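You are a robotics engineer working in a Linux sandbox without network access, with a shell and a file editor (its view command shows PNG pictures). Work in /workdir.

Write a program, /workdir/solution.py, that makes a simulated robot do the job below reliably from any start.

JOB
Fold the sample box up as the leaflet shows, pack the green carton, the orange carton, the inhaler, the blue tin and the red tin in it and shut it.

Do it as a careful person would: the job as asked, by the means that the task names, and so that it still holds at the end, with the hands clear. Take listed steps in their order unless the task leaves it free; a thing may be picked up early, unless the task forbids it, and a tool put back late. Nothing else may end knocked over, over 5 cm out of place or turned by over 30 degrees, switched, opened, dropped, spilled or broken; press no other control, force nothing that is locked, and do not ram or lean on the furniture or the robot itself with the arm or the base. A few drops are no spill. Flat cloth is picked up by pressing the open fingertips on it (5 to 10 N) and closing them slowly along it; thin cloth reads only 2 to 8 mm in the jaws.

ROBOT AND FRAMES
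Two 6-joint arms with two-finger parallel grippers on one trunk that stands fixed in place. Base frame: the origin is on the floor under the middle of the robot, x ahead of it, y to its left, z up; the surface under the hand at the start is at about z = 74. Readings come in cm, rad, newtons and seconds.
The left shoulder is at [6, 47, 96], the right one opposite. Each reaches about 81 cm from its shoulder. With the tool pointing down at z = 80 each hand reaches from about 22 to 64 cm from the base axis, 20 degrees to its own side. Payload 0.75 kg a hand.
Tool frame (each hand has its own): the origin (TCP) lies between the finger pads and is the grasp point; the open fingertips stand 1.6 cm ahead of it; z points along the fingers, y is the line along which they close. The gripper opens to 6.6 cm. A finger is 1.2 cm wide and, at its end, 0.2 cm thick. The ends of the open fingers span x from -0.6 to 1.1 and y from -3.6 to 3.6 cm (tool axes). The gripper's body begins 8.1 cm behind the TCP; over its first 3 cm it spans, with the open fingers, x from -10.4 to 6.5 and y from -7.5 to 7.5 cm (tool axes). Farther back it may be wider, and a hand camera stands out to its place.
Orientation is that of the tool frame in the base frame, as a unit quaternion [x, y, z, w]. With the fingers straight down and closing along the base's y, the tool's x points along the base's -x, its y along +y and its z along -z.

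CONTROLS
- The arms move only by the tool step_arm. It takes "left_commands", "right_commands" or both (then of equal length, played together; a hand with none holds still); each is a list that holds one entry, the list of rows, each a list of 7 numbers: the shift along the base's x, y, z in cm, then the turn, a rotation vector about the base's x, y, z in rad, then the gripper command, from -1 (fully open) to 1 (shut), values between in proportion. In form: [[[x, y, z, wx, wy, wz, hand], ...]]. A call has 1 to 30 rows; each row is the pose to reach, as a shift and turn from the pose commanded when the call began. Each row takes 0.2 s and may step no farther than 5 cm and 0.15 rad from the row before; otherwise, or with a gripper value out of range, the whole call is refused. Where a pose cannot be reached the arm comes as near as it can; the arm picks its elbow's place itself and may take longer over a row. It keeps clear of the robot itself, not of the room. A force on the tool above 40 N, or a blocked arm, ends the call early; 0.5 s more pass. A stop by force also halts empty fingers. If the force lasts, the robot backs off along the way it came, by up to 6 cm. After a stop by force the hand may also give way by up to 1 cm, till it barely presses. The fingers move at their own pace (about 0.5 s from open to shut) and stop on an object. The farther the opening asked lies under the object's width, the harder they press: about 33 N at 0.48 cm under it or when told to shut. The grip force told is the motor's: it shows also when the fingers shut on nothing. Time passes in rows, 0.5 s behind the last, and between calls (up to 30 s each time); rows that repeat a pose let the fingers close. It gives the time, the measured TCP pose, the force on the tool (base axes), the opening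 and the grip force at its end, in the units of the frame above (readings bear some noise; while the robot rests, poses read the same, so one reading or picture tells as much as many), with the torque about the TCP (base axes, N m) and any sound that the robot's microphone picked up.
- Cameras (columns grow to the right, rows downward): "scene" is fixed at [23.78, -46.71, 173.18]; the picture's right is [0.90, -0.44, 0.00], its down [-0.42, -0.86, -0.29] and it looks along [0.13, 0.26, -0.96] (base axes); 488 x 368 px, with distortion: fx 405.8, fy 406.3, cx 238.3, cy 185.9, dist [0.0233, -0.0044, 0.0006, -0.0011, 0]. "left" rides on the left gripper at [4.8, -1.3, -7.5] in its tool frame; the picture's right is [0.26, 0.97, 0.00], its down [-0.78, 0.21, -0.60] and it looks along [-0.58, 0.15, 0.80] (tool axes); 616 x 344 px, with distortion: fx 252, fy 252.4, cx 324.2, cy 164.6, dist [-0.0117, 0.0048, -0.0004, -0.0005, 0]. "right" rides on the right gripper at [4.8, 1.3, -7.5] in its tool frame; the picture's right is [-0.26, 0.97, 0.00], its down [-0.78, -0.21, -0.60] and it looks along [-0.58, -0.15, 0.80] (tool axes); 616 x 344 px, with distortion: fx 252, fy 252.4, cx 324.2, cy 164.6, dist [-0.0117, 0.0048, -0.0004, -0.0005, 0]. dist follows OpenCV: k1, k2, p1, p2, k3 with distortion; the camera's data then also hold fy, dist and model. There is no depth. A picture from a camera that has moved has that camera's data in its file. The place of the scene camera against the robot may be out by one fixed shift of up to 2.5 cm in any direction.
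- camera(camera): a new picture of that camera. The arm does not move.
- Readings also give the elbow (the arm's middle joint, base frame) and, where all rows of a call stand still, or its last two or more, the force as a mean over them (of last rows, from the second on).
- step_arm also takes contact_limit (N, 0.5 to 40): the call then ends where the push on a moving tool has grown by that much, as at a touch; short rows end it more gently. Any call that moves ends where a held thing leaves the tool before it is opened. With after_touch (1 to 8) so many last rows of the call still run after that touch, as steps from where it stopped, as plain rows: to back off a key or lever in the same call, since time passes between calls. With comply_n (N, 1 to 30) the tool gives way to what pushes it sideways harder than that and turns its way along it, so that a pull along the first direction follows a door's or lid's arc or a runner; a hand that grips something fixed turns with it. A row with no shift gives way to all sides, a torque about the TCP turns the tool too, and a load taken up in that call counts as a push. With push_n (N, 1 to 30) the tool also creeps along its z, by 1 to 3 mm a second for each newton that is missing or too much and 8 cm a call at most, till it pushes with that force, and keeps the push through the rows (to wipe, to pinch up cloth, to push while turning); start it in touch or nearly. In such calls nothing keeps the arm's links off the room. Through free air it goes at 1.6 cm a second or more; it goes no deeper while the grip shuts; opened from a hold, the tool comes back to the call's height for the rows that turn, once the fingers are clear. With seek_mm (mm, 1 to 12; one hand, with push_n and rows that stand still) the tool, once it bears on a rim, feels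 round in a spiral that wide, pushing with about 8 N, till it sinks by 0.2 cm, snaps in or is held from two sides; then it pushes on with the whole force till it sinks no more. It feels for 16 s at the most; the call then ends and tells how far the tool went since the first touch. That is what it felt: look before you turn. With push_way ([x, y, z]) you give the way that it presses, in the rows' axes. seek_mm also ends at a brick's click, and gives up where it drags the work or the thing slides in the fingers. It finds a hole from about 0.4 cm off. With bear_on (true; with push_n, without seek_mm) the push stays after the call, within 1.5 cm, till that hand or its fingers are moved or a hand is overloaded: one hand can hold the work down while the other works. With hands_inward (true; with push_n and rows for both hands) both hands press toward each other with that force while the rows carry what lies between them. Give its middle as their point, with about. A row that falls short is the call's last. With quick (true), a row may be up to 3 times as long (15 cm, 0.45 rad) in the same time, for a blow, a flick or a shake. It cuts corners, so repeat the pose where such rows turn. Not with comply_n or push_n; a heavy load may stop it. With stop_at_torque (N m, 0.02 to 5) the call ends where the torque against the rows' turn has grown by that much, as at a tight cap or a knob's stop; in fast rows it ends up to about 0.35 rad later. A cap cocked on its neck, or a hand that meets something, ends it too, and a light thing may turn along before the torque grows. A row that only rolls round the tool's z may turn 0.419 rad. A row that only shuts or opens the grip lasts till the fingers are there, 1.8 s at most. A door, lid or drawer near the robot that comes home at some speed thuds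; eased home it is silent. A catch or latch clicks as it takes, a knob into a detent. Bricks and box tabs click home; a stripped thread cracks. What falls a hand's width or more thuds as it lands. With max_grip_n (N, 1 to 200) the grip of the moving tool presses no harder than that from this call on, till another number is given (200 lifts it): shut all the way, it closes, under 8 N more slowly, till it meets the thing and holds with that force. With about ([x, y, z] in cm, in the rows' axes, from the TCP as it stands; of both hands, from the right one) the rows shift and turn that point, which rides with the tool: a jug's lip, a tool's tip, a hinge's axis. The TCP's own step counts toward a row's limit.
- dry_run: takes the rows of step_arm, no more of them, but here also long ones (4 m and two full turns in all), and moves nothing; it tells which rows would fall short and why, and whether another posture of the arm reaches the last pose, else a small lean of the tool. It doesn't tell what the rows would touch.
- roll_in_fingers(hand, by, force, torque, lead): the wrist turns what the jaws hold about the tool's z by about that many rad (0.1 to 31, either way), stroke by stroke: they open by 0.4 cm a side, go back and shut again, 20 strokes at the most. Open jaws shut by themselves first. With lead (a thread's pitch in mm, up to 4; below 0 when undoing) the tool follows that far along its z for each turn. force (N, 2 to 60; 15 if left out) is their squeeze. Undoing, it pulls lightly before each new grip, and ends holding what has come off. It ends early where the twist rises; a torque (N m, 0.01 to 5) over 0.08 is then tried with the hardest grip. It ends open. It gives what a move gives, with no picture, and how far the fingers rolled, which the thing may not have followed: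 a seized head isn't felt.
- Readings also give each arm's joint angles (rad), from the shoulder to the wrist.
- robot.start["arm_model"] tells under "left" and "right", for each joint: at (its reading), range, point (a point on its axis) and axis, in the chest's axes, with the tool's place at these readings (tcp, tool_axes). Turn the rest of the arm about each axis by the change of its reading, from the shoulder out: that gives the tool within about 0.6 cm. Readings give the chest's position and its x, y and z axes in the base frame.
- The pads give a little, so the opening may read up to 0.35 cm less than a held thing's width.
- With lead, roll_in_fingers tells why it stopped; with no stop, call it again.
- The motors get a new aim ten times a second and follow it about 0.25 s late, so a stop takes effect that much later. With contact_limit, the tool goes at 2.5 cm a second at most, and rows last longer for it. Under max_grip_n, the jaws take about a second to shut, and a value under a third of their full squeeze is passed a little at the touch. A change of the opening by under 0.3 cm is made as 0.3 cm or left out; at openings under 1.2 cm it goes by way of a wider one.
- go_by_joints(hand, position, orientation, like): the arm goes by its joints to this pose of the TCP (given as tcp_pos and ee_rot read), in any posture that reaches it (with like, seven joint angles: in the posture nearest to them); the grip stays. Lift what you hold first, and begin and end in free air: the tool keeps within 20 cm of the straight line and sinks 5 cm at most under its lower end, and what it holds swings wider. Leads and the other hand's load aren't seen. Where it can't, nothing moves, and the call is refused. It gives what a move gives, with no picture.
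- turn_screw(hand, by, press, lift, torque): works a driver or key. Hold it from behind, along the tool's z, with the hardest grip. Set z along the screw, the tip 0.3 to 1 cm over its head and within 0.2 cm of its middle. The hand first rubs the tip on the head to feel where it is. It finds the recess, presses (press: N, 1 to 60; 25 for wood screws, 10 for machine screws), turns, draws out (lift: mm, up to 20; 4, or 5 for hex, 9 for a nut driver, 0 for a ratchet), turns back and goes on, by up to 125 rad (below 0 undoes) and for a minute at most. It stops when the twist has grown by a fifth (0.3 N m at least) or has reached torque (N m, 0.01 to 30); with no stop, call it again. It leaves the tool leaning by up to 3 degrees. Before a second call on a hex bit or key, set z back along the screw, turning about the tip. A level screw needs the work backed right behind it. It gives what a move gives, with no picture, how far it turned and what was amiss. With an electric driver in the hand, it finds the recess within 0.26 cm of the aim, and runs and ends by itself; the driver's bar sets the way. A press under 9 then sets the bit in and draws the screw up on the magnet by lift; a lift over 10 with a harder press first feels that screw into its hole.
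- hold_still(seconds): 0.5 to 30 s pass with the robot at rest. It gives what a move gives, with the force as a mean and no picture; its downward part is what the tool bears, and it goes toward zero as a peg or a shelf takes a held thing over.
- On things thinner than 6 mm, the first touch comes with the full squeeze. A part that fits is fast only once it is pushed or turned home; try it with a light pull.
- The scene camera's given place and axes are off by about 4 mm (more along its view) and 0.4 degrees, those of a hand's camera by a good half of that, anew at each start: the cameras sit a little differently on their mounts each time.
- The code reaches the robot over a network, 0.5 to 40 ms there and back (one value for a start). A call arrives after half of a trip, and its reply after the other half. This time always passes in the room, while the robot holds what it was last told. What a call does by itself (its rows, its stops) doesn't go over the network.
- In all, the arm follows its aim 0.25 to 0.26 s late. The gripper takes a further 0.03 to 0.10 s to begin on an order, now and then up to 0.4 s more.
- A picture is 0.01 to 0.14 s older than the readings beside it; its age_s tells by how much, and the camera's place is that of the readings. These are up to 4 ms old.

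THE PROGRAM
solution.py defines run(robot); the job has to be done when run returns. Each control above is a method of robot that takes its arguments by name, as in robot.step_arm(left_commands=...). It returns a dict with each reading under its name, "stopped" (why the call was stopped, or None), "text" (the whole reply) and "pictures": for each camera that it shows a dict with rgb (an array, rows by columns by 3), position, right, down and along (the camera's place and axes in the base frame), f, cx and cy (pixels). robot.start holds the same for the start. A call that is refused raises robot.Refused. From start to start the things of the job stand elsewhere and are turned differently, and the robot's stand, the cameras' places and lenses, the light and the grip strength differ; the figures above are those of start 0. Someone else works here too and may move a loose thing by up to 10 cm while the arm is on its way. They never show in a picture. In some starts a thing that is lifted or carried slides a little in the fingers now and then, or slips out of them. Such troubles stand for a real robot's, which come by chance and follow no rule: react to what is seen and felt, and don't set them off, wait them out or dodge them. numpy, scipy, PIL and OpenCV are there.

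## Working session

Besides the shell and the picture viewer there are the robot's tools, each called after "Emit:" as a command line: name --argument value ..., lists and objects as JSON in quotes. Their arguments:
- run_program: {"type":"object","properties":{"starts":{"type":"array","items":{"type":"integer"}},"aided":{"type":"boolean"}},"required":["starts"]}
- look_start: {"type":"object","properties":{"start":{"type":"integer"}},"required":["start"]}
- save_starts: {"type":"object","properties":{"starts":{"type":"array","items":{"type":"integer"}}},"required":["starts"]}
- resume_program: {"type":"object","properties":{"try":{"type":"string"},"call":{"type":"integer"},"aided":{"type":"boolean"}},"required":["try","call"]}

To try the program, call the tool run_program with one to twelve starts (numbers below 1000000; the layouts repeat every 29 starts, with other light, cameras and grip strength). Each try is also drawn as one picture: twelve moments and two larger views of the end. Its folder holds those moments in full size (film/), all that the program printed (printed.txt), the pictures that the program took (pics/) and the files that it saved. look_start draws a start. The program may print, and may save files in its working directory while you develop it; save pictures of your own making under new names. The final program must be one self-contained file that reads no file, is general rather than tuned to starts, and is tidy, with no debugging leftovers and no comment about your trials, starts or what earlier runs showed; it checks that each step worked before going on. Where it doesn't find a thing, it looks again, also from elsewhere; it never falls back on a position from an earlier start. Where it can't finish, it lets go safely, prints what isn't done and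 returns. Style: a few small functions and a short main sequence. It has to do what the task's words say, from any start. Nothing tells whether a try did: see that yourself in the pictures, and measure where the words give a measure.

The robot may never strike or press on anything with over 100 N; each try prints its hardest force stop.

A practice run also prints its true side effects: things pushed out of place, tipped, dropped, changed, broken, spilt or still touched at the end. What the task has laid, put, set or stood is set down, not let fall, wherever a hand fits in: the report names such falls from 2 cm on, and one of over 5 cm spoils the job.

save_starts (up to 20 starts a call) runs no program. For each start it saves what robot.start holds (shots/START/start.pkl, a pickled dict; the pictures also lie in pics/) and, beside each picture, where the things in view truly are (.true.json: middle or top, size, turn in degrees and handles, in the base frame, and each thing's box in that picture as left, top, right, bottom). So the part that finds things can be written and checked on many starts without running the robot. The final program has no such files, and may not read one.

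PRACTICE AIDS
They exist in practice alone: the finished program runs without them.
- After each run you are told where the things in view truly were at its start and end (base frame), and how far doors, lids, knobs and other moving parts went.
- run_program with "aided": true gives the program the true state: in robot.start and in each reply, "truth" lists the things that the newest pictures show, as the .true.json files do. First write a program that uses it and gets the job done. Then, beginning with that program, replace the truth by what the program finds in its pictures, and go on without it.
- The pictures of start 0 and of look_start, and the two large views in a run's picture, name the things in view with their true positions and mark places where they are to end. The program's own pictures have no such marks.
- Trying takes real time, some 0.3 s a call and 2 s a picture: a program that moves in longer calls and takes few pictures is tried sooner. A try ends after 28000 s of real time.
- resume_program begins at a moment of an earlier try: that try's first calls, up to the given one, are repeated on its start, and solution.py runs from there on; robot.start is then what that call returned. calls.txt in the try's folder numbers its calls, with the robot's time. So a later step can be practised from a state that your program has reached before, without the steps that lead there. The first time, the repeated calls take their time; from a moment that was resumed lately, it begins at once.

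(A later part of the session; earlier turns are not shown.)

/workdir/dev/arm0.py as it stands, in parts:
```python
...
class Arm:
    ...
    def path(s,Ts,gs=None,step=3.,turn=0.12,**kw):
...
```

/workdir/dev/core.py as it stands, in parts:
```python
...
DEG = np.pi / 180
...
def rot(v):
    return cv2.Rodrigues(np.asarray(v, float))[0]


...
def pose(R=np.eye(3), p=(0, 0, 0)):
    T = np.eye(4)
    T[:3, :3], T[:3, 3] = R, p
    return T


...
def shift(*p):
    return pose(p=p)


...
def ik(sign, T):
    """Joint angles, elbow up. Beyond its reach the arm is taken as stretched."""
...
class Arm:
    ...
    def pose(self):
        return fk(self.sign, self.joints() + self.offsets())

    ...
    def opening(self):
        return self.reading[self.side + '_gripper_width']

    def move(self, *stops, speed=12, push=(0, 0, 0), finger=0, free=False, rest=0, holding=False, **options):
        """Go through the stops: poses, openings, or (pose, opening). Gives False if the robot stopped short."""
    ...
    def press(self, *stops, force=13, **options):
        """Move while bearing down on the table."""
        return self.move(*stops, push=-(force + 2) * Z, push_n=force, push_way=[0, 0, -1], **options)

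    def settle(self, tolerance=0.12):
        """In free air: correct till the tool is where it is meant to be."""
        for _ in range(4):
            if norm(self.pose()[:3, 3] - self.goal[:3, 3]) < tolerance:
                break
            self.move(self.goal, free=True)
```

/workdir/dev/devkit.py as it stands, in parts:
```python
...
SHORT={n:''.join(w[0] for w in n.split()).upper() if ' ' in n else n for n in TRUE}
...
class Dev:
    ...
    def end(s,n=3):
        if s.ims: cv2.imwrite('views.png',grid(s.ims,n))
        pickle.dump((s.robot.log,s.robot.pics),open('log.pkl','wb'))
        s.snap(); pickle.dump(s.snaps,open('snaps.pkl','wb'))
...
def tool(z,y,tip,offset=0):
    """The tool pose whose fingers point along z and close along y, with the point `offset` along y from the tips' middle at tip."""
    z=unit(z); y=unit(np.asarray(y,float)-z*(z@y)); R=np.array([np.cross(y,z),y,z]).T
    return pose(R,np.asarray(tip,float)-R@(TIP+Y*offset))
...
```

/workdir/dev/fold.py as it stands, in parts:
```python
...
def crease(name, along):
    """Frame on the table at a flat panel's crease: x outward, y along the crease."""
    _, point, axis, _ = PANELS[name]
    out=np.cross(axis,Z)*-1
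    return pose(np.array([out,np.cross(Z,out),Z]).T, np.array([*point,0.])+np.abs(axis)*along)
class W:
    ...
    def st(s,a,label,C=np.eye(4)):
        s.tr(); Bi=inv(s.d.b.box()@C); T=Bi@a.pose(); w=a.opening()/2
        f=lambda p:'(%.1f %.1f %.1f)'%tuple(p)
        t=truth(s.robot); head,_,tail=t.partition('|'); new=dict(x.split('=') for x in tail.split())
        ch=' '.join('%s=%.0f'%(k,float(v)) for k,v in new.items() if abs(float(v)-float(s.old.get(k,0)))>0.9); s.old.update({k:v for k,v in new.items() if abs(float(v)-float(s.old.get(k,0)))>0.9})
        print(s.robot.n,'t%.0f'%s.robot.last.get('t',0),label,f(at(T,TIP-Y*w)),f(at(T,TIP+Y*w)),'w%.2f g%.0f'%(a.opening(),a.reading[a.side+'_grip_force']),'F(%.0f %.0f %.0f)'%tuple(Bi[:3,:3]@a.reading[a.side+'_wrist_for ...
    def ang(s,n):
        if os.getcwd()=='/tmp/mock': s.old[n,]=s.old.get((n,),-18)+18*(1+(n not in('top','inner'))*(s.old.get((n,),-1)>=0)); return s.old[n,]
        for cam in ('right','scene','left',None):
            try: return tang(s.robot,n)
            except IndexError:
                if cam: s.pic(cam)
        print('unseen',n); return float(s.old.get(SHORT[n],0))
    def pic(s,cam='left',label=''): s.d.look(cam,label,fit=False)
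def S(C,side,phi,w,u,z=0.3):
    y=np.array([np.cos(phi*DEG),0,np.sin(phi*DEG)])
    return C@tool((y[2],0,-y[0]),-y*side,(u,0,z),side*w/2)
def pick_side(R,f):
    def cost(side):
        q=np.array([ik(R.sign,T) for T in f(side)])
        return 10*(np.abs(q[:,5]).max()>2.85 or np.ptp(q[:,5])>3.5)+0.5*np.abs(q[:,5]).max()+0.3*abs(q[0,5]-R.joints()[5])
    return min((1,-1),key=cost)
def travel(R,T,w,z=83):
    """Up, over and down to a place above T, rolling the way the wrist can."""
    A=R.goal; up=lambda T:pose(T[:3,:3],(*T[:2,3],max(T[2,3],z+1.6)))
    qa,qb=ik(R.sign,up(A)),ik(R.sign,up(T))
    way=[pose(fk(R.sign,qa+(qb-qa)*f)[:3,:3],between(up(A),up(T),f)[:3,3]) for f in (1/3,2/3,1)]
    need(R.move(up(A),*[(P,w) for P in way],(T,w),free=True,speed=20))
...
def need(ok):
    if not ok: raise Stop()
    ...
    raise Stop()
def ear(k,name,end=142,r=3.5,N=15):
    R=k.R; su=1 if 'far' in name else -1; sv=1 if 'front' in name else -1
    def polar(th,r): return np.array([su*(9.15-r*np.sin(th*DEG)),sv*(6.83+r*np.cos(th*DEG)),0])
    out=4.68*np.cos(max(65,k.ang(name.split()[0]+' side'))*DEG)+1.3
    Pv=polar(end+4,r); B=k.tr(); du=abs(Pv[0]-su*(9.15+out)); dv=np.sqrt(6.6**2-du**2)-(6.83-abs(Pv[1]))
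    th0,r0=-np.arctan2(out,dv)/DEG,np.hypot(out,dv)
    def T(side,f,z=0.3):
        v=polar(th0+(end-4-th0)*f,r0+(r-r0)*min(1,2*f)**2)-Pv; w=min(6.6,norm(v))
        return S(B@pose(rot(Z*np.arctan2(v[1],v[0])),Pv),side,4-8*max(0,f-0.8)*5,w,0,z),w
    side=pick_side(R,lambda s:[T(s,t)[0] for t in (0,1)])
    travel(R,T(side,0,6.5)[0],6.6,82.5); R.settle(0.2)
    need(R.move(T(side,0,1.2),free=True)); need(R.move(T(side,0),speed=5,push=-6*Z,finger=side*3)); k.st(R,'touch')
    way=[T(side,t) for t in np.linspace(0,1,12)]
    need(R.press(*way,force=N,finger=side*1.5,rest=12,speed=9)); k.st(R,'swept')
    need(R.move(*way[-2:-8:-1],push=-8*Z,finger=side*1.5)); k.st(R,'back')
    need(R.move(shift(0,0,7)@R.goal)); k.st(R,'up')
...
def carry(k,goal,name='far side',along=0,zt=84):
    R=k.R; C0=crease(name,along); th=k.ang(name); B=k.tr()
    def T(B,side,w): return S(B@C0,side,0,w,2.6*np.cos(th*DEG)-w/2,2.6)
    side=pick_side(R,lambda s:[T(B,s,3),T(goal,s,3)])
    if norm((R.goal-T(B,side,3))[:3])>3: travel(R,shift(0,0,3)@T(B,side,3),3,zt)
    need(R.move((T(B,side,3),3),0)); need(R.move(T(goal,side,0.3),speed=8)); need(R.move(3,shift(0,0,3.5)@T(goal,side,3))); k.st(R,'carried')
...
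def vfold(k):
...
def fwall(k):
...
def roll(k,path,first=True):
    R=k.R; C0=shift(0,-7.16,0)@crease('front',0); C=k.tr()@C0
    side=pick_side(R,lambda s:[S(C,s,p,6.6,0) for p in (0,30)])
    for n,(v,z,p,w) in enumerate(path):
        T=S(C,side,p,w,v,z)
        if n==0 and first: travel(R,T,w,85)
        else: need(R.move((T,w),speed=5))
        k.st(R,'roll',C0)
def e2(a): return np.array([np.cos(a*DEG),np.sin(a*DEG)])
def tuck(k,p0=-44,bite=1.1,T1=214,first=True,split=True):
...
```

Emit:
resume_program --try "047_start5" --call 142 --aided true

```text
start 5: the program ran to its end; ended at 289 s after 73 calls; force stops 0; side effects: none; picture: runs/054_start5/film.png
truly, at the start (base frame, cm): sample box middle [37.1, -15.0, 74.1], turned -174.0 degrees; green carton middle [53.1, 24.6, 75.8], turned -61.0 degrees; sample box inside top [37.1, -15.2, 74.3], turned -174.0 degrees; orange carton middle [47.3, 21.4, 75.8], turned -61.0 degrees; inhaler middle [41.5, 17.7, 75.8], turned -61.0 degrees; blue tin middle [33.6, 18.1, 75.8], turned -61.0 degrees; red tin middle [37.1, 11.6, 75.8], turned -61.0 degrees; sample box front wall middle [36.0, -5.5, 74.1], turned to -0.0 degrees (shut 90.0, open 0.0); sample box wall top middle [35.7, -2.7, 74.1], turned to -0.0 degrees (shut 90.0, open 0.0); sample box inner wall middle [35.4, 0.0, 74.1], turned to 0.0 degrees (shut 90.0, open 0.0); sample box right front ear middle [24.5, -6.6, 74.1], turned to -0.0 degrees (shut 90.0, open 0.0); sample box right side middle [25.5, -16.3, 74.1], turned to 0.0 degrees (shut 90.0, open 0.0); sample box left front ear middle [47.5, -4.1, 74.1], turned to -0.0 degrees (shut 90.0, open 0.0); sample box left side middle [48.6, -13.8, 74.1], turned to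 0.0 degrees (shut 90.0, open 0.0); sample box back wall middle [38.2, -24.6, 74.1], turned to -0.0 degrees (shut 90.0, open 0.0); sample box right back ear middle [26.6, -25.8, 74.1], turned to 0.0 degrees (shut 90.0, open 0.0)
truly, at the end (base frame, cm): sample box middle [37.7, -13.5, 74.2], turned 176.0 degrees; green carton middle [53.1, 24.6, 75.8], turned -61.0 degrees; sample box inside top [37.7, -13.7, 74.3], turned 176.0 degrees; orange carton middle [47.3, 21.4, 75.8], turned -61.0 degrees; inhaler middle [41.5, 17.7, 75.8], turned -61.0 degrees; blue tin middle [33.6, 18.1, 75.8], turned -61.0 degrees; red tin middle [37.1, 11.6, 75.8], turned -61.0 degrees; sample box inner wall middle [38.9, 1.6, 74.2], turned to 0.6 degrees (shut 90.0, open 0.0); sample box wall top middle [38.7, -1.1, 74.2], turned to 0.6 degrees (shut 90.0, open 0.0); sample box front wall middle [38.5, -3.9, 74.2], turned to -0.6 degrees (shut 90.0, open 0.0); sample box left front ear middle [45.0, -6.2, 76.9], turned to 69.5 degrees (shut 90.0, open 0.0); sample box right front ear middle [31.7, -5.6, 76.9], turned to 76.6 degrees (shut 90.0, open 0.0); sample board middle [43.6, 19.4, 74.4], turned -61.0 degrees; sample box left side middle [47.1, -14.2, 76.6], turned to 84.0 degrees (shut 90.0, open 0.0); sample box right side middle [28.3, -12.8, 76.6], turned to 83.6 degrees (shut 90.0, open 0.0); sample box left back ear middle [44.0, -21.7, 76.9], turned to 70.5 degrees (shut 90.0, open 0.0)
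truly, parts that move: sample box front wall turns from 90 (shut) to 0 (open) degrees: -0 at the start, -3.8 to 2.8 on the way, -0.6 at the end; sample box wall top turns from 90 (shut) to 0 (open) degrees: -0 at the start, -0.1 to 1.9 on the way, 0.6 at the end; sample box inner wall turns from 90 (shut) to 0 (open) degrees: 0 at the start, 0 to 1 on the way, 0.6 at the end; sample box right front ear turns from 90 (shut) to 0 (open) degrees: -0 at the start, -18.9 to 134.4 on the way, 76.6 at the end; sample box right side turns from 90 (shut) to 0 (open) degrees: 0 at the start, 0 to 145.3 on the way, 83.6 at the end; sample box left front ear turns from 90 (shut) to 0 (open) degrees: -0 at the start, -24.7 to 123.9 on the way, 69.5 at the end; sample box left side turns from 90 (shut) to 0 (open) degrees: 0 at the start, 0 to 147.6 on the way, 84 at the end; sample box back wall turns from 90 (shut) to 0 (open) degrees: -0 at the start, -2.1 to 3.1 on the way, 0.1 at the end
```

```bash
cd /workdir; cut -c1-150 runs/054_start5/log.txt | grep -v -e ' up ' -e ' back ' -e around
```

```text
resumed at 142
146 t149 half (-4.4 -0.0 0.4) (-1.7 -0.0 2.8) w3.59 g0 F(6 3 15) [39.6, -15.3, 74.1] -1  FS=74 NS=124
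147 t153 fourbar (-4.0 0.0 0.5) (-2.4 0.0 1.8) w2.04 g7 F(3 1 20) [39.7, -15.3, 74.1] -1  NS=145 NFE=-19 NBE=-19
149 t156 open (-4.5 -0.1 2.3) (2.1 -0.1 2.3) w6.60 g0 F(-6 -7 -4) [40.0, -15.3, 74.1] -1  NS=83 NFE=-3 NBE=-3
unseen far side
157 t164 half (-1.8 -0.1 2.9) (-4.3 -0.1 0.5) w3.41 g0 F(8 5 14) [40.1, -15.3, 74.1] -1  FS=132 FFE=-1 FBE=-1
158 t167 fourbar (-2.5 -0.1 2.0) (-4.2 -0.1 0.5) w2.24 g8 F(1 -1 25) [40.1, -15.4, 74.1] -1  FS=148 FFE=-25 FBE=-25
160 t171 open (2.4 0.0 1.5) (-4.2 -0.0 1.5) w6.58 g0 F(-8 -7 2) [39.8, -15.4, 74.1] -1  FS=84 FFE=-6 FBE=-6
166 t179 touch (7.3 3.5 0.3) (11.1 8.8 0.7) w6.60 g1 F(-11 -10 15) [39.6, -15.5, 74.1] 0  FS=85 FFE=-3
168 t187 swept (7.0 4.3 0.4) (6.4 4.9 0.4) w0.87 g17 F(7 9 17) [39.9, -15.9, 74.3] 3 tilt 1  front=1 back=-1 FS=77 FFE=124
173 t199 firm (0.5 -0.3 2.0) (0.1 -0.2 1.9) w0.42 g27 F(9 6 3) [39.9, -15.9, 74.6] 3 tilt 3  front=-4 top=2 back=1 FS=93
174 t201 open (2.8 -0.4 6.7) (-1.2 -0.3 6.7) w4.02 g0 F(3 1 -5) [39.9, -15.9, 74.2] 3  front=-0 inner=1 FS=84
178 t206 touch (12.3 -10.1 0.7) (8.6 -4.8 0.2) w6.57 g0 F(-0 -2 13) [38.4, -15.4, 74.1] 2  top=1 FS=70 FBE=-5
180 t214 swept (7.6 -5.4 0.4) (8.2 -4.8 0.4) w0.85 g16 F(5 0 17) [39.0, -14.6, 74.5] -5 tilt 3  back=3 FS=68 FBE=126
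185 t225 firm (0.4 -0.1 1.7) (-0.0 -0.1 1.6) w0.47 g27 F(8 6 2) [38.1, -14.3, 74.5] -3 tilt 2  FS=92 NS=82
186 t227 open (3.1 -0.5 6.7) (-0.9 -0.4 6.7) w3.96 g0 F(2 1 -6) [38.1, -14.2, 74.2] -3  back=-0 FS=84
unseen near side
193 t234 touch (-11.1 -9.3 0.8) (-7.3 -4.1 0.3) w6.49 g0 F(-0 -1 13) [38.1, -14.2, 74.1] -3  NBE=-1 NW=1
195 t242 swept (-6.1 -5.1 0.4) (-6.6 -4.6 0.4) w0.77 g16 F(-1 -5 16) [37.8, -14.2, 74.4] -1 tilt 2  back=2 NS=80 NBE=123
200 t254 firm (-0.3 -0.2 1.2) (0.2 -0.2 1.3) w0.51 g27 F(3 3 6) [37.6, -13.6, 74.3] 0 tilt 1  front=0 back=-2 NS=93
201 t256 open (-1.2 0.0 6.7) (2.8 0.1 6.7) w4.00 g0 F(0 0 -6) [37.7, -13.6, 74.2] 0  back=-1 NS=83
204 t260 touch (-7.3 3.9 0.4) (-11.1 9.2 0.8) w6.58 g0 F(-2 -3 15) [37.7, -13.6, 74.1] 0  NFE=-1
  ! 205 stopped in row 30 (right hand): the held thing left the tool; the commanded pose []
206 t269 swept (-6.6 4.1 0.5) (-6.3 4.4 0.5) w0.36 g13 F(-2 -4 16) [37.2, -13.8, 74.4] -4 tilt 2  front=3 NS=80 NFE=134
211 t282 firm (-0.3 -0.3 1.3) (0.2 -0.3 1.4) w0.49 g27 F(4 5 8) [37.7, -13.5, 74.4] -4 tilt 2  front=-1 NS=92
212 t284 open (-1.4 0.1 6.3) (2.6 0.1 6.4) w4.00 g0 F(0 -1 -6) [37.7, -13.5, 74.2] -4  NS=84
  ! 215  ['right hand out of reach, approached as far as the arm can: row 1 (row 1: joint 2 at its end (1 is at the shoulder); short by 0.7 cm and 0.0
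STOP
```

```bash
cd /workdir; sed -i 's/def ear(k,name,end=142,r=3.5,N=15)/def ear(k,name,end=138,r=3.0,N=15)/; s/side.))\*DEG)+1.3/side'"'"'))*DEG)+2.1/' dev/fold.py; grep -n "out=4.68" dev/fold.py
cat > solution.py <<'E'
import sys; sys.path.insert(0,'/workdir/dev')
from fold import *
def run(robot):
    k=W(robot,'054_start5')
    try:
        carry(k,pose(rot(Z*10*DEG),(36,-24,74)))
        vfold(k); k.pic('scene')
        fwall(k); k.pic('scene'); k.pic()
        roll(k,[(9.8,10,30,6.6),(9.2,7.9,30,6.6),(7.4,7.3,30,6.6),(5.4,6.6,20,6.6),(5.0,6.2,20,6.6),(5.0,6.2,20,6.6),(7.4,7.5,10,6.6),(8,10,0,6.6)])
        tuck(k)
        k.pic('right'); k.pic()
    except Stop: print('STOP')
    finally: k.d.end()
E
python dev/mock.py 054_start5 212 | tail -1
```

```text
93:    out=4.68*np.cos(max(65,k.ang(name.split()[0]+' side'))*DEG)+2.1
mock ok; calls 275 t 385
```

Emit:
resume_program --try "054_start5" --call 212 --aided true

```text
start 5: the program ran to its end; ended at 385 s after 58 calls; force stops 0; side effects: none; picture: runs/055_start5/film.png
truly, at the start (base frame, cm): sample box middle [37.1, -15.0, 74.1], turned -174.0 degrees; green carton middle [53.1, 24.6, 75.8], turned -61.0 degrees; sample box inside top [37.1, -15.2, 74.3], turned -174.0 degrees; orange carton middle [47.3, 21.4, 75.8], turned -61.0 degrees; inhaler middle [41.5, 17.7, 75.8], turned -61.0 degrees; blue tin middle [33.6, 18.1, 75.8], turned -61.0 degrees; red tin middle [37.1, 11.6, 75.8], turned -61.0 degrees; sample box front wall middle [36.0, -5.5, 74.1], turned to -0.0 degrees (shut 90.0, open 0.0); sample box wall top middle [35.7, -2.7, 74.1], turned to -0.0 degrees (shut 90.0, open 0.0); sample box inner wall middle [35.4, 0.0, 74.1], turned to 0.0 degrees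 (shut 90.0, open 0.0); sample box right front ear middle [24.5, -6.6, 74.1], turned to -0.0 degrees (shut 90.0, open 0.0); sample box right side middle [25.5, -16.3, 74.1], turned to 0.0 degrees (shut 90.0, open 0.0); sample box left front ear middle [47.5, -4.1, 74.1], turned to -0.0 degrees (shut 90.0, open 0.0); sample box left side middle [48.6, -13.8, 74.1], turned to 0.0 degrees (shut 90.0, open 0.0); sample box back wall middle [38.2, -24.6, 74.1], turned to -0.0 degrees (shut 90.0, open 0.0); sample box right back ear middle [26.6, -25.8, 74.1], turned to 0.0 degrees (shut 90.0, open 0.0)
truly, at the end (base frame, cm): sample box middle [34.4, -18.3, 74.1], turned 173.0 degrees; green carton middle [53.1, 24.6, 75.8], turned -61.0 degrees; sample box inside top [34.4, -18.5, 74.3], turned 173.0 degrees; orange carton middle [47.3, 21.4, 75.8], turned -61.0 degrees; inhaler middle [41.5, 17.7, 75.8], turned -61.0 degrees; blue tin middle [33.6, 18.1, 75.8], turned -61.0 degrees; red tin middle [37.1, 11.6, 75.8], turned -61.0 degrees; sample box inner wall middle [35.5, -9.9, 80.1], turned to 5.7 degrees (shut 90.0, open 0.0); sample box wall top middle [35.8, -8.1, 78.0], turned to 79.3 degrees (shut 90.0, open 0.0); sample box front wall middle [35.6, -9.5, 76.0], turned to 46.9 degrees (shut 90.0, open 0.0); sample box right front ear middle [28.7, -10.1, 77.0], turned to 78.9 degrees (shut 90.0, open 0.0); sample box left front ear middle [42.0, -11.8, 77.0], turned to 78.4 degrees (shut 90.0, open 0.0); sample board middle [43.6, 19.4, 74.4], turned -61.0 degrees; sample box left side middle [43.9, -19.6, 76.6], turned to 80.6 degrees (shut 90.0, open 0.0); sample box right back ear middle [26.5, -25.2, 77.0], turned to 68.4 degrees (shut 90.0, open 0.0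); sample box left back ear middle [40.3, -26.9, 77.0], turned to 69.7 degrees (shut 90.0, open 0.0)
truly, parts that move: sample box front wall turns from 90 (shut) to 0 (open) degrees: -0 at the start, -3.8 to 93.4 on the way, 46.9 at the end; sample box wall top turns from 90 (shut) to 0 (open) degrees: -0 at the start, -0.1 to 141.4 on the way, 79.3 at the end; sample box inner wall turns from 90 (shut) to 0 (open) degrees: 0 at the start, 0 to 16 on the way, 5.7 at the end; sample box right front ear turns from 90 (shut) to 0 (open) degrees: -0 at the start, -18.9 to 134.4 on the way, 78.9 at the end; sample box right side turns from 90 (shut) to 0 (open) degrees: 0 at the start, 0 to 145.3 on the way, 81.2 at the end; sample box left front ear turns from 90 (shut) to 0 (open) degrees: -0 at the start, -24.7 to 123.9 on the way, 78.4 at the end; sample box left side turns from 90 (shut) to 0 (open) degrees: 0 at the start, 0 to 147.6 on the way, 80.6 at the end; sample box back wall turns from 90 (shut) to 0 (open) degrees: -0 at the start, -2.1 to 3.1 on the way, 0 at the end
```

```bash
cd /workdir; cut -c1-150 runs/055_start5/log.txt | grep -v -e ' edge ' -e ' caught ' -e around
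```

```text
resumed at 212
unseen far side
219 t291 carried (13.9 -5.8 6.2) (11.0 -6.7 6.2) w3.00 g0 F(1 1 -6) [35.6, -14.1, 74.2] -7  FS=84 FFE=69 FBE=70 FW=1
  ! 224 stopped in row 10 (right hand): the held thing left the tool; the commanded pose []
224 t303 stroke (0.0 -0.0 0.7) (2.4 -0.0 3.2) w3.45 g0 F(-3 2 0) [35.4, -15.2, 74.2] -6  top=10 inner=3
226 t306 open (0.6 -0.8 3.0) (7.2 -0.9 3.1) w6.58 g0 F(-14 8 2) [35.4, -15.2, 74.2] -6  
230 t319 stroke (-0.1 -0.1 0.6) (3.1 -0.1 4.1) w4.75 g10 F(3 -1 16) [35.3, -16.0, 74.1] -5  top=49 inner=16
232 t322 open (-0.2 -0.4 2.0) (6.4 -0.4 2.1) w6.60 g0 F(-11 6 2) [35.3, -15.8, 74.2] -6  top=22 inner=4
236 t331 stroke (-0.5 -0.0 0.6) (-0.3 -0.0 0.8) w0.29 g11 F(-3 1 14) [35.2, -16.4, 74.1] -5  top=122 inner=11 FFE=79 NFE=79
  ! 238 stopped in row 1 (right hand): the held thing left the tool; the commanded pose  []
239 t335 open (-0.8 0.1 2.6) (5.8 0.4 2.7) w6.60 g0 F(-13 6 3) [35.2, -15.6, 74.1] -7  top=64 inner=5 FFE=70 NFE=76 NBE=69
242 t342 half (-3.8 -0.3 0.5) (-1.7 -0.2 2.9) w3.26 g0 F(6 -4 14) [35.0, -15.6, 74.2] -8  top=116 inner=11 FFE=72
243 t345 fourbar (-3.7 -0.3 0.5) (-2.6 -0.3 1.9) w1.76 g0 F(4 -2 21) [35.0, -15.6, 74.2] -8  top=141 FFE=90 NFE=90
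245 t348 open (-3.6 -0.1 1.6) (3.0 -0.1 1.6) w6.57 g0 F(-10 5 2) [34.9, -15.8, 74.2] -8  top=78 inner=6 FFE=70 NS=82 NFE=77
251 t359 stroke (0.3 0.0 0.6) (3.5 0.0 4.0) w4.63 g10 F(3 1 19) [34.7, -16.8, 74.1] -7  front=44 top=95 inner=2 FS=77 FFE=75 NS=80
253 t362 open (0.5 -0.1 2.2) (7.0 -0.3 2.2) w6.57 g0 F(-9 5 2) [34.7, -16.7, 74.2] -7  front=17 top=79 inner=6 FFE=70
257 t370 stroke (-0.0 0.4 0.5) (2.0 0.4 2.6) w2.92 g9 F(1 2 16) [34.5, -17.8, 74.1] -7  front=93 top=59 inner=4 FS=79 FFE=110 NFE=112
259 t373 open (-0.0 -0.2 1.6) (6.5 -0.2 1.6) w6.58 g0 F(-9 5 2) [34.4, -17.8, 74.2] -7  front=44 top=64 FS=81 FFE=77 NS=81 NFE=78
262 t376 roll (10.0 0.1 10.2) (15.7 0.1 13.5) w6.58 g0 F(9 -6 -4) [34.4, -17.8, 74.2] -7  
263 t377 roll (9.3 0.1 7.9) (15.0 0.1 11.2) w6.58 g0 F(1 -1 4) [34.4, -17.8, 74.2] -7  front=39 top=73 FFE=75 NFE=77
264 t378 roll (7.8 0.1 7.6) (13.4 0.1 10.9) w6.57 g0 F(8 -6 -3) [34.5, -17.9, 74.2] -7  front=43 top=84 inner=5 FS=79
265 t379 roll (6.3 0.1 6.9) (12.4 0.0 9.2) w6.57 g0 F(-6 5 4) [34.4, -18.3, 74.1] -7  front=51 top=92 inner=6 FFE=82 NS=80 NFE=81
266 t379 roll (5.9 0.1 6.5) (12.1 0.1 8.8) w6.55 g0 F(1 -1 6) [34.4, -18.3, 74.1] -7  front=56 top=93 FS=80 FFE=91 NS=81 NFE=89
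267 t380 roll (5.9 0.1 6.5) (12.0 0.1 8.8) w6.55 g0 F(1 -0 7) [34.4, -18.3, 74.1] -7  
268 t381 roll (7.9 0.1 7.4) (14.4 0.1 8.6) w6.58 g0 F(-8 5 1) [34.4, -18.3, 74.1] -7  front=47 top=80 FFE=78 NFE=79
269 t382 roll (8.5 0.1 9.9) (15.1 0.1 9.9) w6.58 g0 F(-9 5 0) [34.4, -18.3, 74.1] -7  
  ! 270  ['right hand out of reach, approached as far as the arm can: row 9 (row 9: joint 5 at its end (1 is at the shoulder); short by 1.4 cm and 0.1
STOP
```

```bash
cd /workdir; python - <<'E'
s=open('dev/fold.py').read()
s=s.replace("print('unseen',n); return float(s.old.get(SHORT[n],0))","print('unseen',n); return float(s.old.get(SHORT[n],82 if 'side' in n else 0))")
open('dev/fold.py','w').write(s)
E
cat > solution.py <<'E'
import sys; sys.path.insert(0,'/workdir/dev')
from fold import *
def run(robot):
    k=W(robot,'055_start5')
    try:
        k.pic()
        carry(k,pose(rot(Z*10*DEG),(36,-28,74)))
        tuck(k)
        k.pic('right'); k.pic()
    except Stop: print('STOP')
    finally: k.d.end()
E
python dev/mock.py 055_start5 269 | tail -1
```

```text
mock ok; calls 292 t 422
```

Emit:
resume_program --try "055_start5" --call 269 --aided true

```text
start 5: the program ran to its end; ended at 405 s after 13 calls; force stops 0; side effects: ws box inner is still touched; picture: runs/056_start5/film.png
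truly, at the start (base frame, cm): sample box middle [37.1, -15.0, 74.1], turned -174.0 degrees; green carton middle [53.1, 24.6, 75.8], turned -61.0 degrees; sample box inside top [37.1, -15.2, 74.3], turned -174.0 degrees; orange carton middle [47.3, 21.4, 75.8], turned -61.0 degrees; inhaler middle [41.5, 17.7, 75.8], turned -61.0 degrees; blue tin middle [33.6, 18.1, 75.8], turned -61.0 degrees; red tin middle [37.1, 11.6, 75.8], turned -61.0 degrees; sample box front wall middle [36.0, -5.5, 74.1], turned to -0.0 degrees (shut 90.0, open 0.0); sample box wall top middle [35.7, -2.7, 74.1], turned to -0.0 degrees (shut 90.0, open 0.0); sample box inner wall middle [35.4, 0.0, 74.1], turned to 0.0 degrees (shut 90.0, open 0.0); sample box right front ear middle [24.5, -6.6, 74.1], turned to -0.0 degrees (shut 90.0, open 0.0); sample box right side middle [25.5, -16.3, 74.1], turned to 0.0 degrees (shut 90.0, open 0.0); sample box left front ear middle [47.5, -4.1, 74.1], turned to -0.0 degrees (shut 90.0, open 0.0); sample box left side middle [48.6, -13.8, 74.1], turned to 0.0 degrees (shut 90.0, open 0.0); sample box back wall middle [38.2, -24.6, 74.1], turned to -0.0 degrees (shut 90.0, open 0.0); sample box right back ear middle [26.6, -25.8, 74.1], turned to 0.0 degrees (shut 90.0, open 0.0)
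truly, at the end (base frame, cm): sample box middle [36.5, -32.4, 74.2], turned -171.0 degrees; green carton middle [53.1, 24.6, 75.8], turned -61.0 degrees; sample box inside top [36.5, -32.5, 74.3], turned -171.0 degrees; orange carton middle [47.3, 21.4, 75.8], turned -61.0 degrees; inhaler middle [41.5, 17.7, 75.8], turned -61.0 degrees; blue tin middle [33.6, 18.1, 75.8], turned -61.0 degrees; red tin middle [37.1, 11.6, 75.8], turned -61.0 degrees; sample box inner wall middle [34.8, -22.2, 79.7], turned to 3.0 degrees (shut 90.0, open 0.0); sample box wall top middle [34.7, -21.3, 77.1], turned to 73.9 degrees (shut 90.0, open 0.0); sample box front wall middle [35.0, -23.3, 75.5], turned to 32.9 degrees (shut 90.0, open 0.0); sample box left front ear middle [41.8, -23.9, 76.9], turned to 75.7 degrees (shut 90.0, open 0.0); sample box right front ear middle [28.8, -26.0, 76.9], turned to 76.7 degrees (shut 90.0, open 0.0); sample board middle [43.6, 19.4, 74.4], turned -61.0 degrees; sample box left side middle [45.8, -30.9, 76.6], turned to 83.4 degrees (shut 90.0, open 0.0); sample box right side middle [27.2, -33.9, 76.6], turned to 83.5 degrees (shut 90.0, open 0.0); sample box left back ear middle [44.5, -38.9, 76.9], turned to 69.6 degrees (shut 90.0, open 0.0)
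truly, parts that move: sample box front wall turns from 90 (shut) to 0 (open) degrees: -0 at the start, -0.6 to 93.4 on the way, 32.9 at the end; sample box wall top turns from 90 (shut) to 0 (open) degrees: -0 at the start, -0 to 141.4 on the way, 73.9 at the end; sample box inner wall turns from 90 (shut) to 0 (open) degrees: 0 at the start, 0 to 16 on the way, 3 at the end; sample box right front ear turns from 90 (shut) to 0 (open) degrees: -0 at the start, -0 to 111.9 on the way, 76.7 at the end; sample box right side turns from 90 (shut) to 0 (open) degrees: 0 at the start, 0 to 84.2 on the way, 83.5 at the end; sample box left front ear turns from 90 (shut) to 0 (open) degrees: -0 at the start, -0 to 109.8 on the way, 75.7 at the end; sample box left side turns from 90 (shut) to 0 (open) degrees: 0 at the start, 0 to 89.1 on the way, 83.4 at the end; sample box back wall turns from 90 (shut) to 0 (open) degrees: -0 at the start, -0 to 0.3 on the way, -0 at the end
```

```bash
cd /workdir; cut -c1-150 runs/056_start5/log.txt
```

```text
resumed at 269
274 t392 carried (10.9 -0.2 6.3) (7.9 -0.2 6.3) w2.99 g0 F(1 -1 -6) [35.6, -27.9, 74.2] 9  front=45 top=79 inner=6 FS=83 FFE=80 FBE=70 NFE=78
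278 t399 round (6.2 -0.2 7.6) (11.0 -0.2 3.1) w6.57 g0 F(10 -8 -5) [35.6, -27.9, 74.2] 9  NS=81
279 t401 gripped (6.7 -0.1 7.2) (10.6 -0.1 3.4) w5.37 g27 F(7 -7 -0) [35.7, -28.0, 74.2] 9  
280 t402 turn (5.1 -0.1 6.3) (10.0 -0.2 4.2) w5.36 g26 F(6 -8 -5) [35.7, -28.0, 74.3] 9 tilt 1  front=52 top=90 inner=8 FS=82 FFE=81 NS=80 NFE=81
281 t403 turn (3.2 -0.2 4.8) (8.6 -0.2 4.6) w5.36 g27 F(3 -8 -3) [35.6, -27.3, 74.1] 10  front=74 inner=9 FS=85 FFE=106 NS=84 NFE=110
  ! 282 stopped in row 4 (right hand): the held thing left the tool; the commanded pose  []
282 t405 turn (10.6 -0.2 4.4) (10.8 -0.2 4.4) w0.20 g28 F(-1 -1 0) [36.5, -32.4, 74.2] 9  front=33 top=74 inner=3 FS=83 FFE=76 NFE=77
STOP
```

```bash
cd /workdir; cat dev/lay.py | head -30; cat > /tmp/a.py <<'E'
import json,glob,numpy as np,sys
sys.path.insert(0,'/workdir/dev')
from core import *
def things(s):
    T={}
    for f in glob.glob(f'/workdir/shots/{s}/pics/*.true.json'):
        for t in json.load(open(f))['things']: T[t['name']]=t
    return T
for s in range(29):
    T=things(s); b=T['sample board']; c=np.array(b['centre'][:2]); R=rot(Z*b['yaw']*DEG)[:2,:2]
    g=np.array([[x,y] for x in np.linspace(-8,8,33) for y in np.linspace(-14,14,57)])@R.T+c
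    out=[]
    for xc in (29,31,34):
      for psi in (0,15):
        Rb=rot(Z*psi*DEG)[:2,:2]; best=None
        for yc in np.arange(-30,5,0.5):
            p=(g-(xc,yc))@Rb
            if ((np.abs(p[:,0])<10.5)&(p[:,1]<9.5)).any(): break
            best=yc
        f=np.array([xc,best])+Rb@(0,7); out.append('%5.1f r%.0f'%(best,norm(f-(6,47))))
    print(s,np.round(T['sample box']['centre'][:2]),round((T['sample box']['yaw']+360)%360-180),'board',c.round(),round(b['yaw']),'|',*out)
E
python /tmp/a.py
```

```text
import json,glob,sys; sys.path.insert(0,'/workdir/dev')
from core import *
ims=[]
def things(n):
    T={}
    for f in glob.glob(f'/workdir/shots/{n}/pics/*.true.json'):
        for t in json.load(open(f))['things']: T[t['name']]=t
    return T
if __name__=='__main__':
  for n in range(29):
    T=things(n); im=np.full((300,240,3),255,np.uint8); S=2.7
    px=lambda P:np.c_[(np.asarray(P)[:,0]-2)*S,(50-np.asarray(P)[:,1])*S*0.95].round().astype(np.int32)
    b=T['sample box']; B=pose(rot(Z*(b['yaw']-180)*DEG),b['centre'])
    cv2.rectangle(im,(0,0),(int(15.5*S),300),(200,200,200),-1)
    for p in PANELS.values(): cv2.polylines(im,[px(at(B,np.c_[np.array(p[3]),np.zeros(len(p[3]))]))],True,(30,90,160),1)
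    for k,t in T.items():
        if k.startswith('sample box') or 'goal' in k: continue
        s=np.array(t['size'][:2])/2; M=pose(rot(Z*t['yaw']*DEG),t['centre'])
        cv2.polylines(im,[px(at(M,[(a*s[0],c*s[1],0) for a,c in((1,1),(1,-1),(-1,-1),(-1,1))]))],True,(0,0,0) if 'board' in k else (0,150,0) if 'leaf' in k else (200,0,0),1)
    for r,c in ((58,(0,0,255)),(72,(150,150,255))):
        a=np.linspace(-1.6,0,30)
        cv2.polylines(im,[px(np.c_[6+r*np.cos(a),47+r*np.sin(a)])],False,c,1)
    a=np.linspace(1.6,0,30); cv2.polylines(im,[px(np.c_[6+58*np.cos(a),-47+58*np.sin(a)])],False,(255,0,255),1)
    cv2.putText(im,str(n),(3,16),0,0.6,(0,0,0),2); ims.append(im)
  from devkit import grid
  cv2.imwrite('/workdir/m.png',grid(ims,8))
0 [ 42. -27.] 6 board [39. 11.] -164 | -14.0 r59 -16.0 r60 -14.0 r60 -15.5 r60 -14.0 r61 -14.5 r61
1 [ 33. -18.] -22 board [45. 22.] -150 |   4.5 r42   4.5 r42   2.5 r45   4.5 r43  -2.5 r51   0.0 r48
2 [ 36. -31.] -3 board [41.  6.] -159 | -20.0 r64 -18.0 r62 -20.0 r65 -22.5 r67 -20.0 r66 -21.5 r67Traceback (most recent call last):
  File "/tmp/a.py", line 10, in <module>
    T=things(s); b=T['sample board']; c=np.array(b['centre'][:2]); R=rot(Z*b['yaw']*DEG)[:2,:2]
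                   ~^^^^^^^^^^^^^^^^
KeyError: 'sample board'
```

```bash
cd /workdir; python - <<'E'
s=open('/tmp/a.py').read()
s=s.replace("T=things(s); b=T['sample board'];","T=things(s)\n    if 'sample board' not in T: T=things(s+29)\n    if 'sample board' not in T: print(s,'no board'); continue\n    b=T['sample board'];")
s=s.replace("for xc in (29,31,34)","for xc in (28,31)").replace("for psi in (0,15)","for psi in (-15,0,15)")
s=s.replace("for yc in np.arange(-30,5,0.5)","for yc in np.arange(-30,-3.9,0.5)")
open('/tmp/a.py','w').write(s)
E
python /tmp/a.py; python dev/lay.py
```

```text
0 [ 42. -27.] 6 board [39. 11.] -164 | -12.5 r58 -14.0 r58 -16.5 r60 -13.0 r60 -14.0 r60 -15.5 r60
1 [ 33. -18.] -22 board [45. 22.] -150 |  -4.0 r50  -4.0 r49  -4.0 r49  -4.0 r52  -4.0 r51  -4.0 r50
2 [ 36. -31.] -3 board [41.  6.] -159 | -17.5 r62 -20.0 r64 -15.0 r59 -18.5 r65 -20.0 r65 -22.5 r67
3 [ 34. -16.] 21 board [50. 18.] 87 |  -4.0 r50  -4.0 r49  -4.0 r49  -4.0 r52  -4.0 r51  -4.0 r50
4 [ 32. -12.] -30 board [39. 23.] -41 |  -4.0 r50  -4.0 r49  -4.5 r49  -4.0 r52  -4.0 r51  -4.0 r50
5 [ 37. -15.] 6 board [44. 19.] -61 |  -4.0 r50  -4.0 r49  -6.5 r51  -4.0 r52  -4.0 r51  -5.5 r51
6 [ 28. -23.] -6 board [48. 11.] -41 |  -8.0 r54  -9.0 r54  -9.0 r53 -10.5 r57 -11.5 r57 -12.0 r57
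7 [ 27. -24.] -24 board [43. 14.] -123 |  -4.0 r50  -4.0 r49  -4.0 r49  -4.0 r52  -4.5 r51  -5.0 r51
8 [ 33. -16.] -18 board [44. 15.] -151 |  -4.0 r50  -4.0 r49  -4.0 r49  -6.5 r54  -6.0 r52  -4.0 r50
9 [ 30. -22.] -14 board [42. 15.] -169 |  -8.5 r54 -10.0 r55 -10.0 r54  -9.0 r56 -10.0 r56 -12.0 r57
10 [36. -8.] 15 board [46. 22.] -129 |  -4.0 r50  -4.0 r49  -4.0 r49  -4.0 r52  -4.0 r51  -4.0 r50
11 [ 34. -22.] -7 board [39. 16.] 10 |  -8.0 r54  -9.0 r54 -11.0 r55  -8.5 r56  -9.0 r55 -10.5 r56
12 no board
13 [ 32. -14.] 22 board [41. 24.] 128 |  -4.0 r50  -4.0 r49  -4.0 r49  -4.0 r52  -4.0 r51  -4.0 r50
14 [ 27. -24.] -9 board [45. 16.] -65 |  -5.5 r52  -7.0 r52  -9.5 r54  -6.0 r53  -7.0 r53  -8.5 r54
15 no board
16 [ 34. -12.] -11 board [37. 18.] -86 |  -4.0 r50  -4.0 r49  -4.0 r49  -4.0 r52  -4.0 r51  -4.0 r50
17 [ 30. -18.] -8 board [48. 21.] 22 |  -4.0 r50  -4.0 r49  -4.0 r49  -4.0 r52  -4.0 r51  -4.0 r50
18 [38. -9.] -30 board [37. 28.] -134 |  -4.0 r50  -4.0 r49  -4.0 r49  -4.0 r52  -4.0 r51  -4.0 r50
19 [ 39. -24.] 20 board [49. 11.] -3 |  -9.5 r55  -4.0 r49  -4.0 r49 -10.5 r57 -12.5 r58 -10.0 r55
20 [ 29. -18.] -27 board [45. 10.] 87 |  -6.0 r52  -7.0 r52  -9.0 r53  -7.0 r54  -7.0 r53  -9.0 r54
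21 no board
22 [ 44. -17.] -2 board [44. 24.] -46 |  -4.0 r50  -4.0 r49  -4.0 r49  -4.0 r52  -4.0 r51  -4.0 r50
23 no board
24 no board
25 [ 39. -10.] 22 board [54. 16.] -91 |  -4.0 r50  -4.0 r49  -4.0 r49  -4.0 r52  -4.0 r51  -4.0 r50
26 [ 44. -22.] 11 board [47. 11.] -7 |  -9.5 r55 -12.0 r56  -7.0 r51 -10.5 r57 -12.5 r58 -14.5 r59
27 no board
28 [ 30. -12.] 25 board [43. 26.] 138 |  -4.0 r50  -4.0 r49  -4.0 r49  -4.0 r52  -4.0 r51  -4.0 r50
```

View /workdir/m.png

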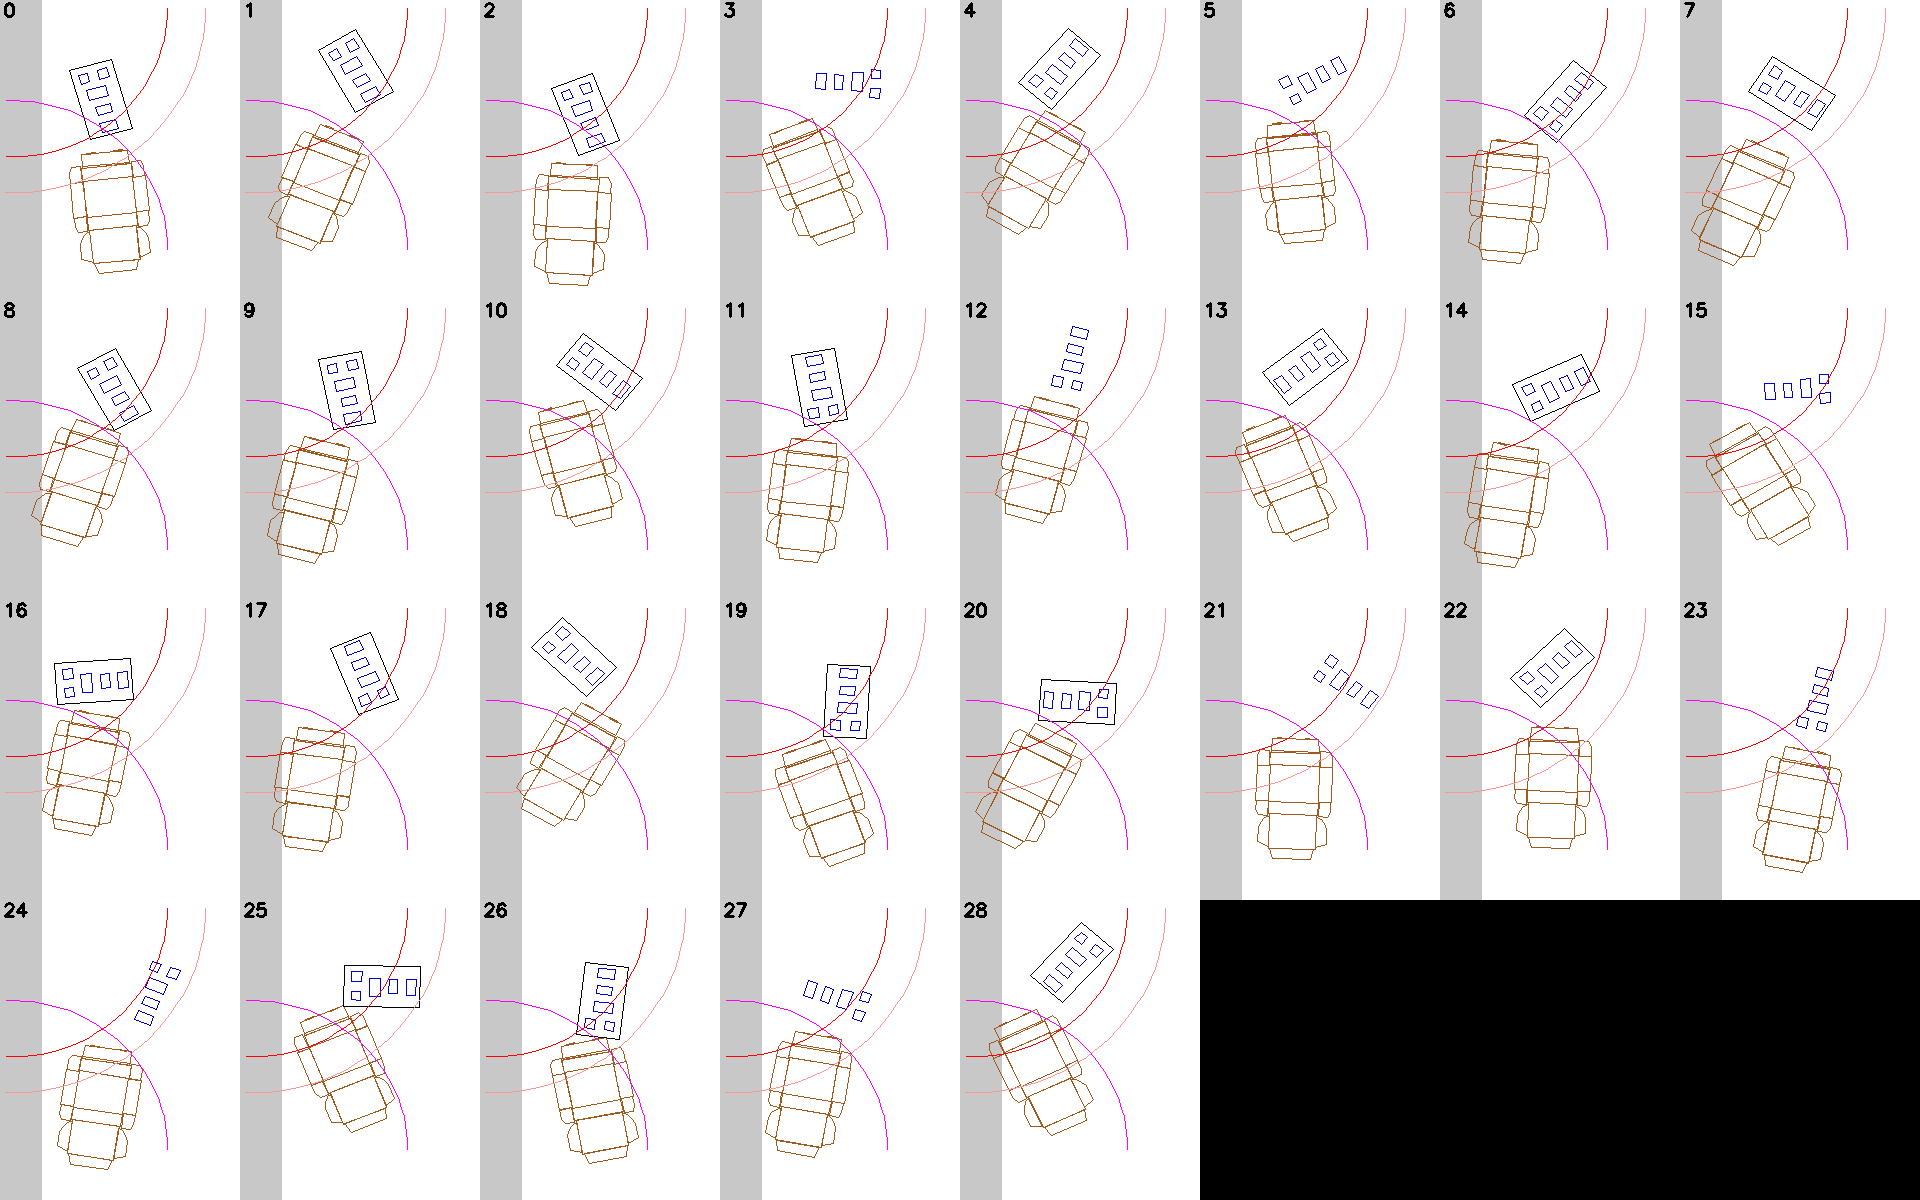

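```bash
cd /workdir; cat >> dev/fold.py <<'E'
def pin(k,v=-3,lean=35,w=3,N=15):
    R=k.R; B=k.tr(); T=B@tool((0,np.sin(lean*DEG),-np.cos(lean*DEG)),X,(0,v,0.45))
    travel(R,shift(0,0,7)@T,w,84); need(R.move(shift(0,0,0.6)@T,free=True))
    need(R.press(T,T,T,force=5,speed=5)); need(R.press(T,force=N,rest=4,bear_on=True)); k.st(R,'pinned')
def roll2(k):
    L=k.L; C0=shift(0,-7.16,0)@crease('front',0); C=k.tr()@C0; F0=k.ang('front')
    side=pick_side(L,lambda s:[S(C,s,p,6.6,0) for p in (-45,0)])
    def low(P,p,w): return S(C,side,p,w,*(P-w*e2(p))),w
    def wall(F,r): return np.array([7.16,0.15])+r*e2(F)+0.15*e2(F-90)
    def go(label,*way,push=(0,0),**kw):
        ok=L.move(*way,speed=6,push=C[:3,:3]@(push[0],0,push[1]),**kw); k.st(L,label,C0); need(ok)
    P=wall(F0,3.9)+0.75*e2(-42)
    travel(L,low(P+5*e2(48),-42,6.6)[0],6.6,86); L.settle(0.2)
    go('around',low(P,-42,6.6))
    go('push',*[low(wall(F,3.9),-43,6.6) for F in (F0,58,70)],push=(-4,0))
    go('push',*[low(wall(F,3.9),-45,6.6) for F in (80,92)],push=(-13,0))
    C=k.tr()@C0
    def over(T,p,rho=3.9,gap=0):
        U=np.array([6.48,5.05])+rho*e2(T)+0.15*e2(T-90); w=(7.3-U[0])/np.cos(p*DEG)-gap
        return S(C,side,p,w,*U),w
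    go('over',low(wall(90,3.9),-45,5.4),push=(-13,0))
    go('160',over(160,-35),push=(-13,-2))
    go('180',over(180,-25),push=(-12,-8))
    go('200',over(200,-17),push=(-8,-12))
    go('220',over(220,-9,gap=0.2),push=(-4,-10))
    go('240',over(240,-3,gap=0.3),push=(-2,-7))
    go('255',over(255,0,gap=0.4),push=(0,-4))
    go('270',over(270,0,gap=1),push=(0,-2),rest=5)
    L.width=L.opening(); go('open',3); go('up',shift(0,0,7)@L.goal)
E
cat > solution.py <<'E'
import sys; sys.path.insert(0,'/workdir/dev')
from fold import *
def run(robot):
    k=W(robot,'055_start5')
    try:
        k.pic()
        carry(k,pose(rot(Z*0*DEG),(30,-7,74)))
        pin(k)
        roll2(k)
        k.pic('left'); k.pic('scene')
    except Stop: print('STOP')
    finally: k.d.end()
E
python dev/mock.py 055_start5 259 | tail -12; python - <<'E'
import sys; sys.path.insert(0,'/workdir/dev')
from fold import *
B=pose(p=(30,-7,74)); C=B@shift(0,-7.16,0)@crease('front',0)
T=B@tool((0,np.sin(35*DEG),-np.cos(35*DEG)),X,(0,-3,0.45)); print(T[:3,0],ik(1,T))
for s in (1,-1): print([ik(-1,S(C,s,p,3,5,z)).round(2) for p,z in((-42,8),(0,1))])
E
```

```text
call 280 left LIMIT [1.07 1.35 0.2  0.21 1.37 0.9 ]
call 281 left LIMIT [1.09 1.35 0.2  0.11 1.48 0.94]
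call 282 left LIMIT [1.1  1.35 0.2  0.05 1.56 0.96]
call 283 left LIMIT [1.1  1.35 0.2  0.02 1.6  0.96]
call 284 left LIMIT [1.1  1.35 0.2  0.02 1.59 0.96]
call 285 left LIMIT [1.1  1.34 0.2  0.02 1.59 0.96]
call 286 left LIMIT [1.1  1.19 0.2  0.02 1.71 0.96]
mock ok; calls 288 t 417
[0.   0.82 0.57] [0.79 0.54 2.13 1.54 0.41 0.92]
[array([0.95, 0.53, 1.85, 1.28, 0.42, 2.97]), array([ 1.11,  0.87,  1.2 , -0.  ,  1.07, -2.04])]
[array([ 0.94,  0.54,  1.84,  1.27,  0.42, -0.16]), array([ 1.1 ,  0.87,  1.19, -0.  ,  1.08,  1.1 ])]
```

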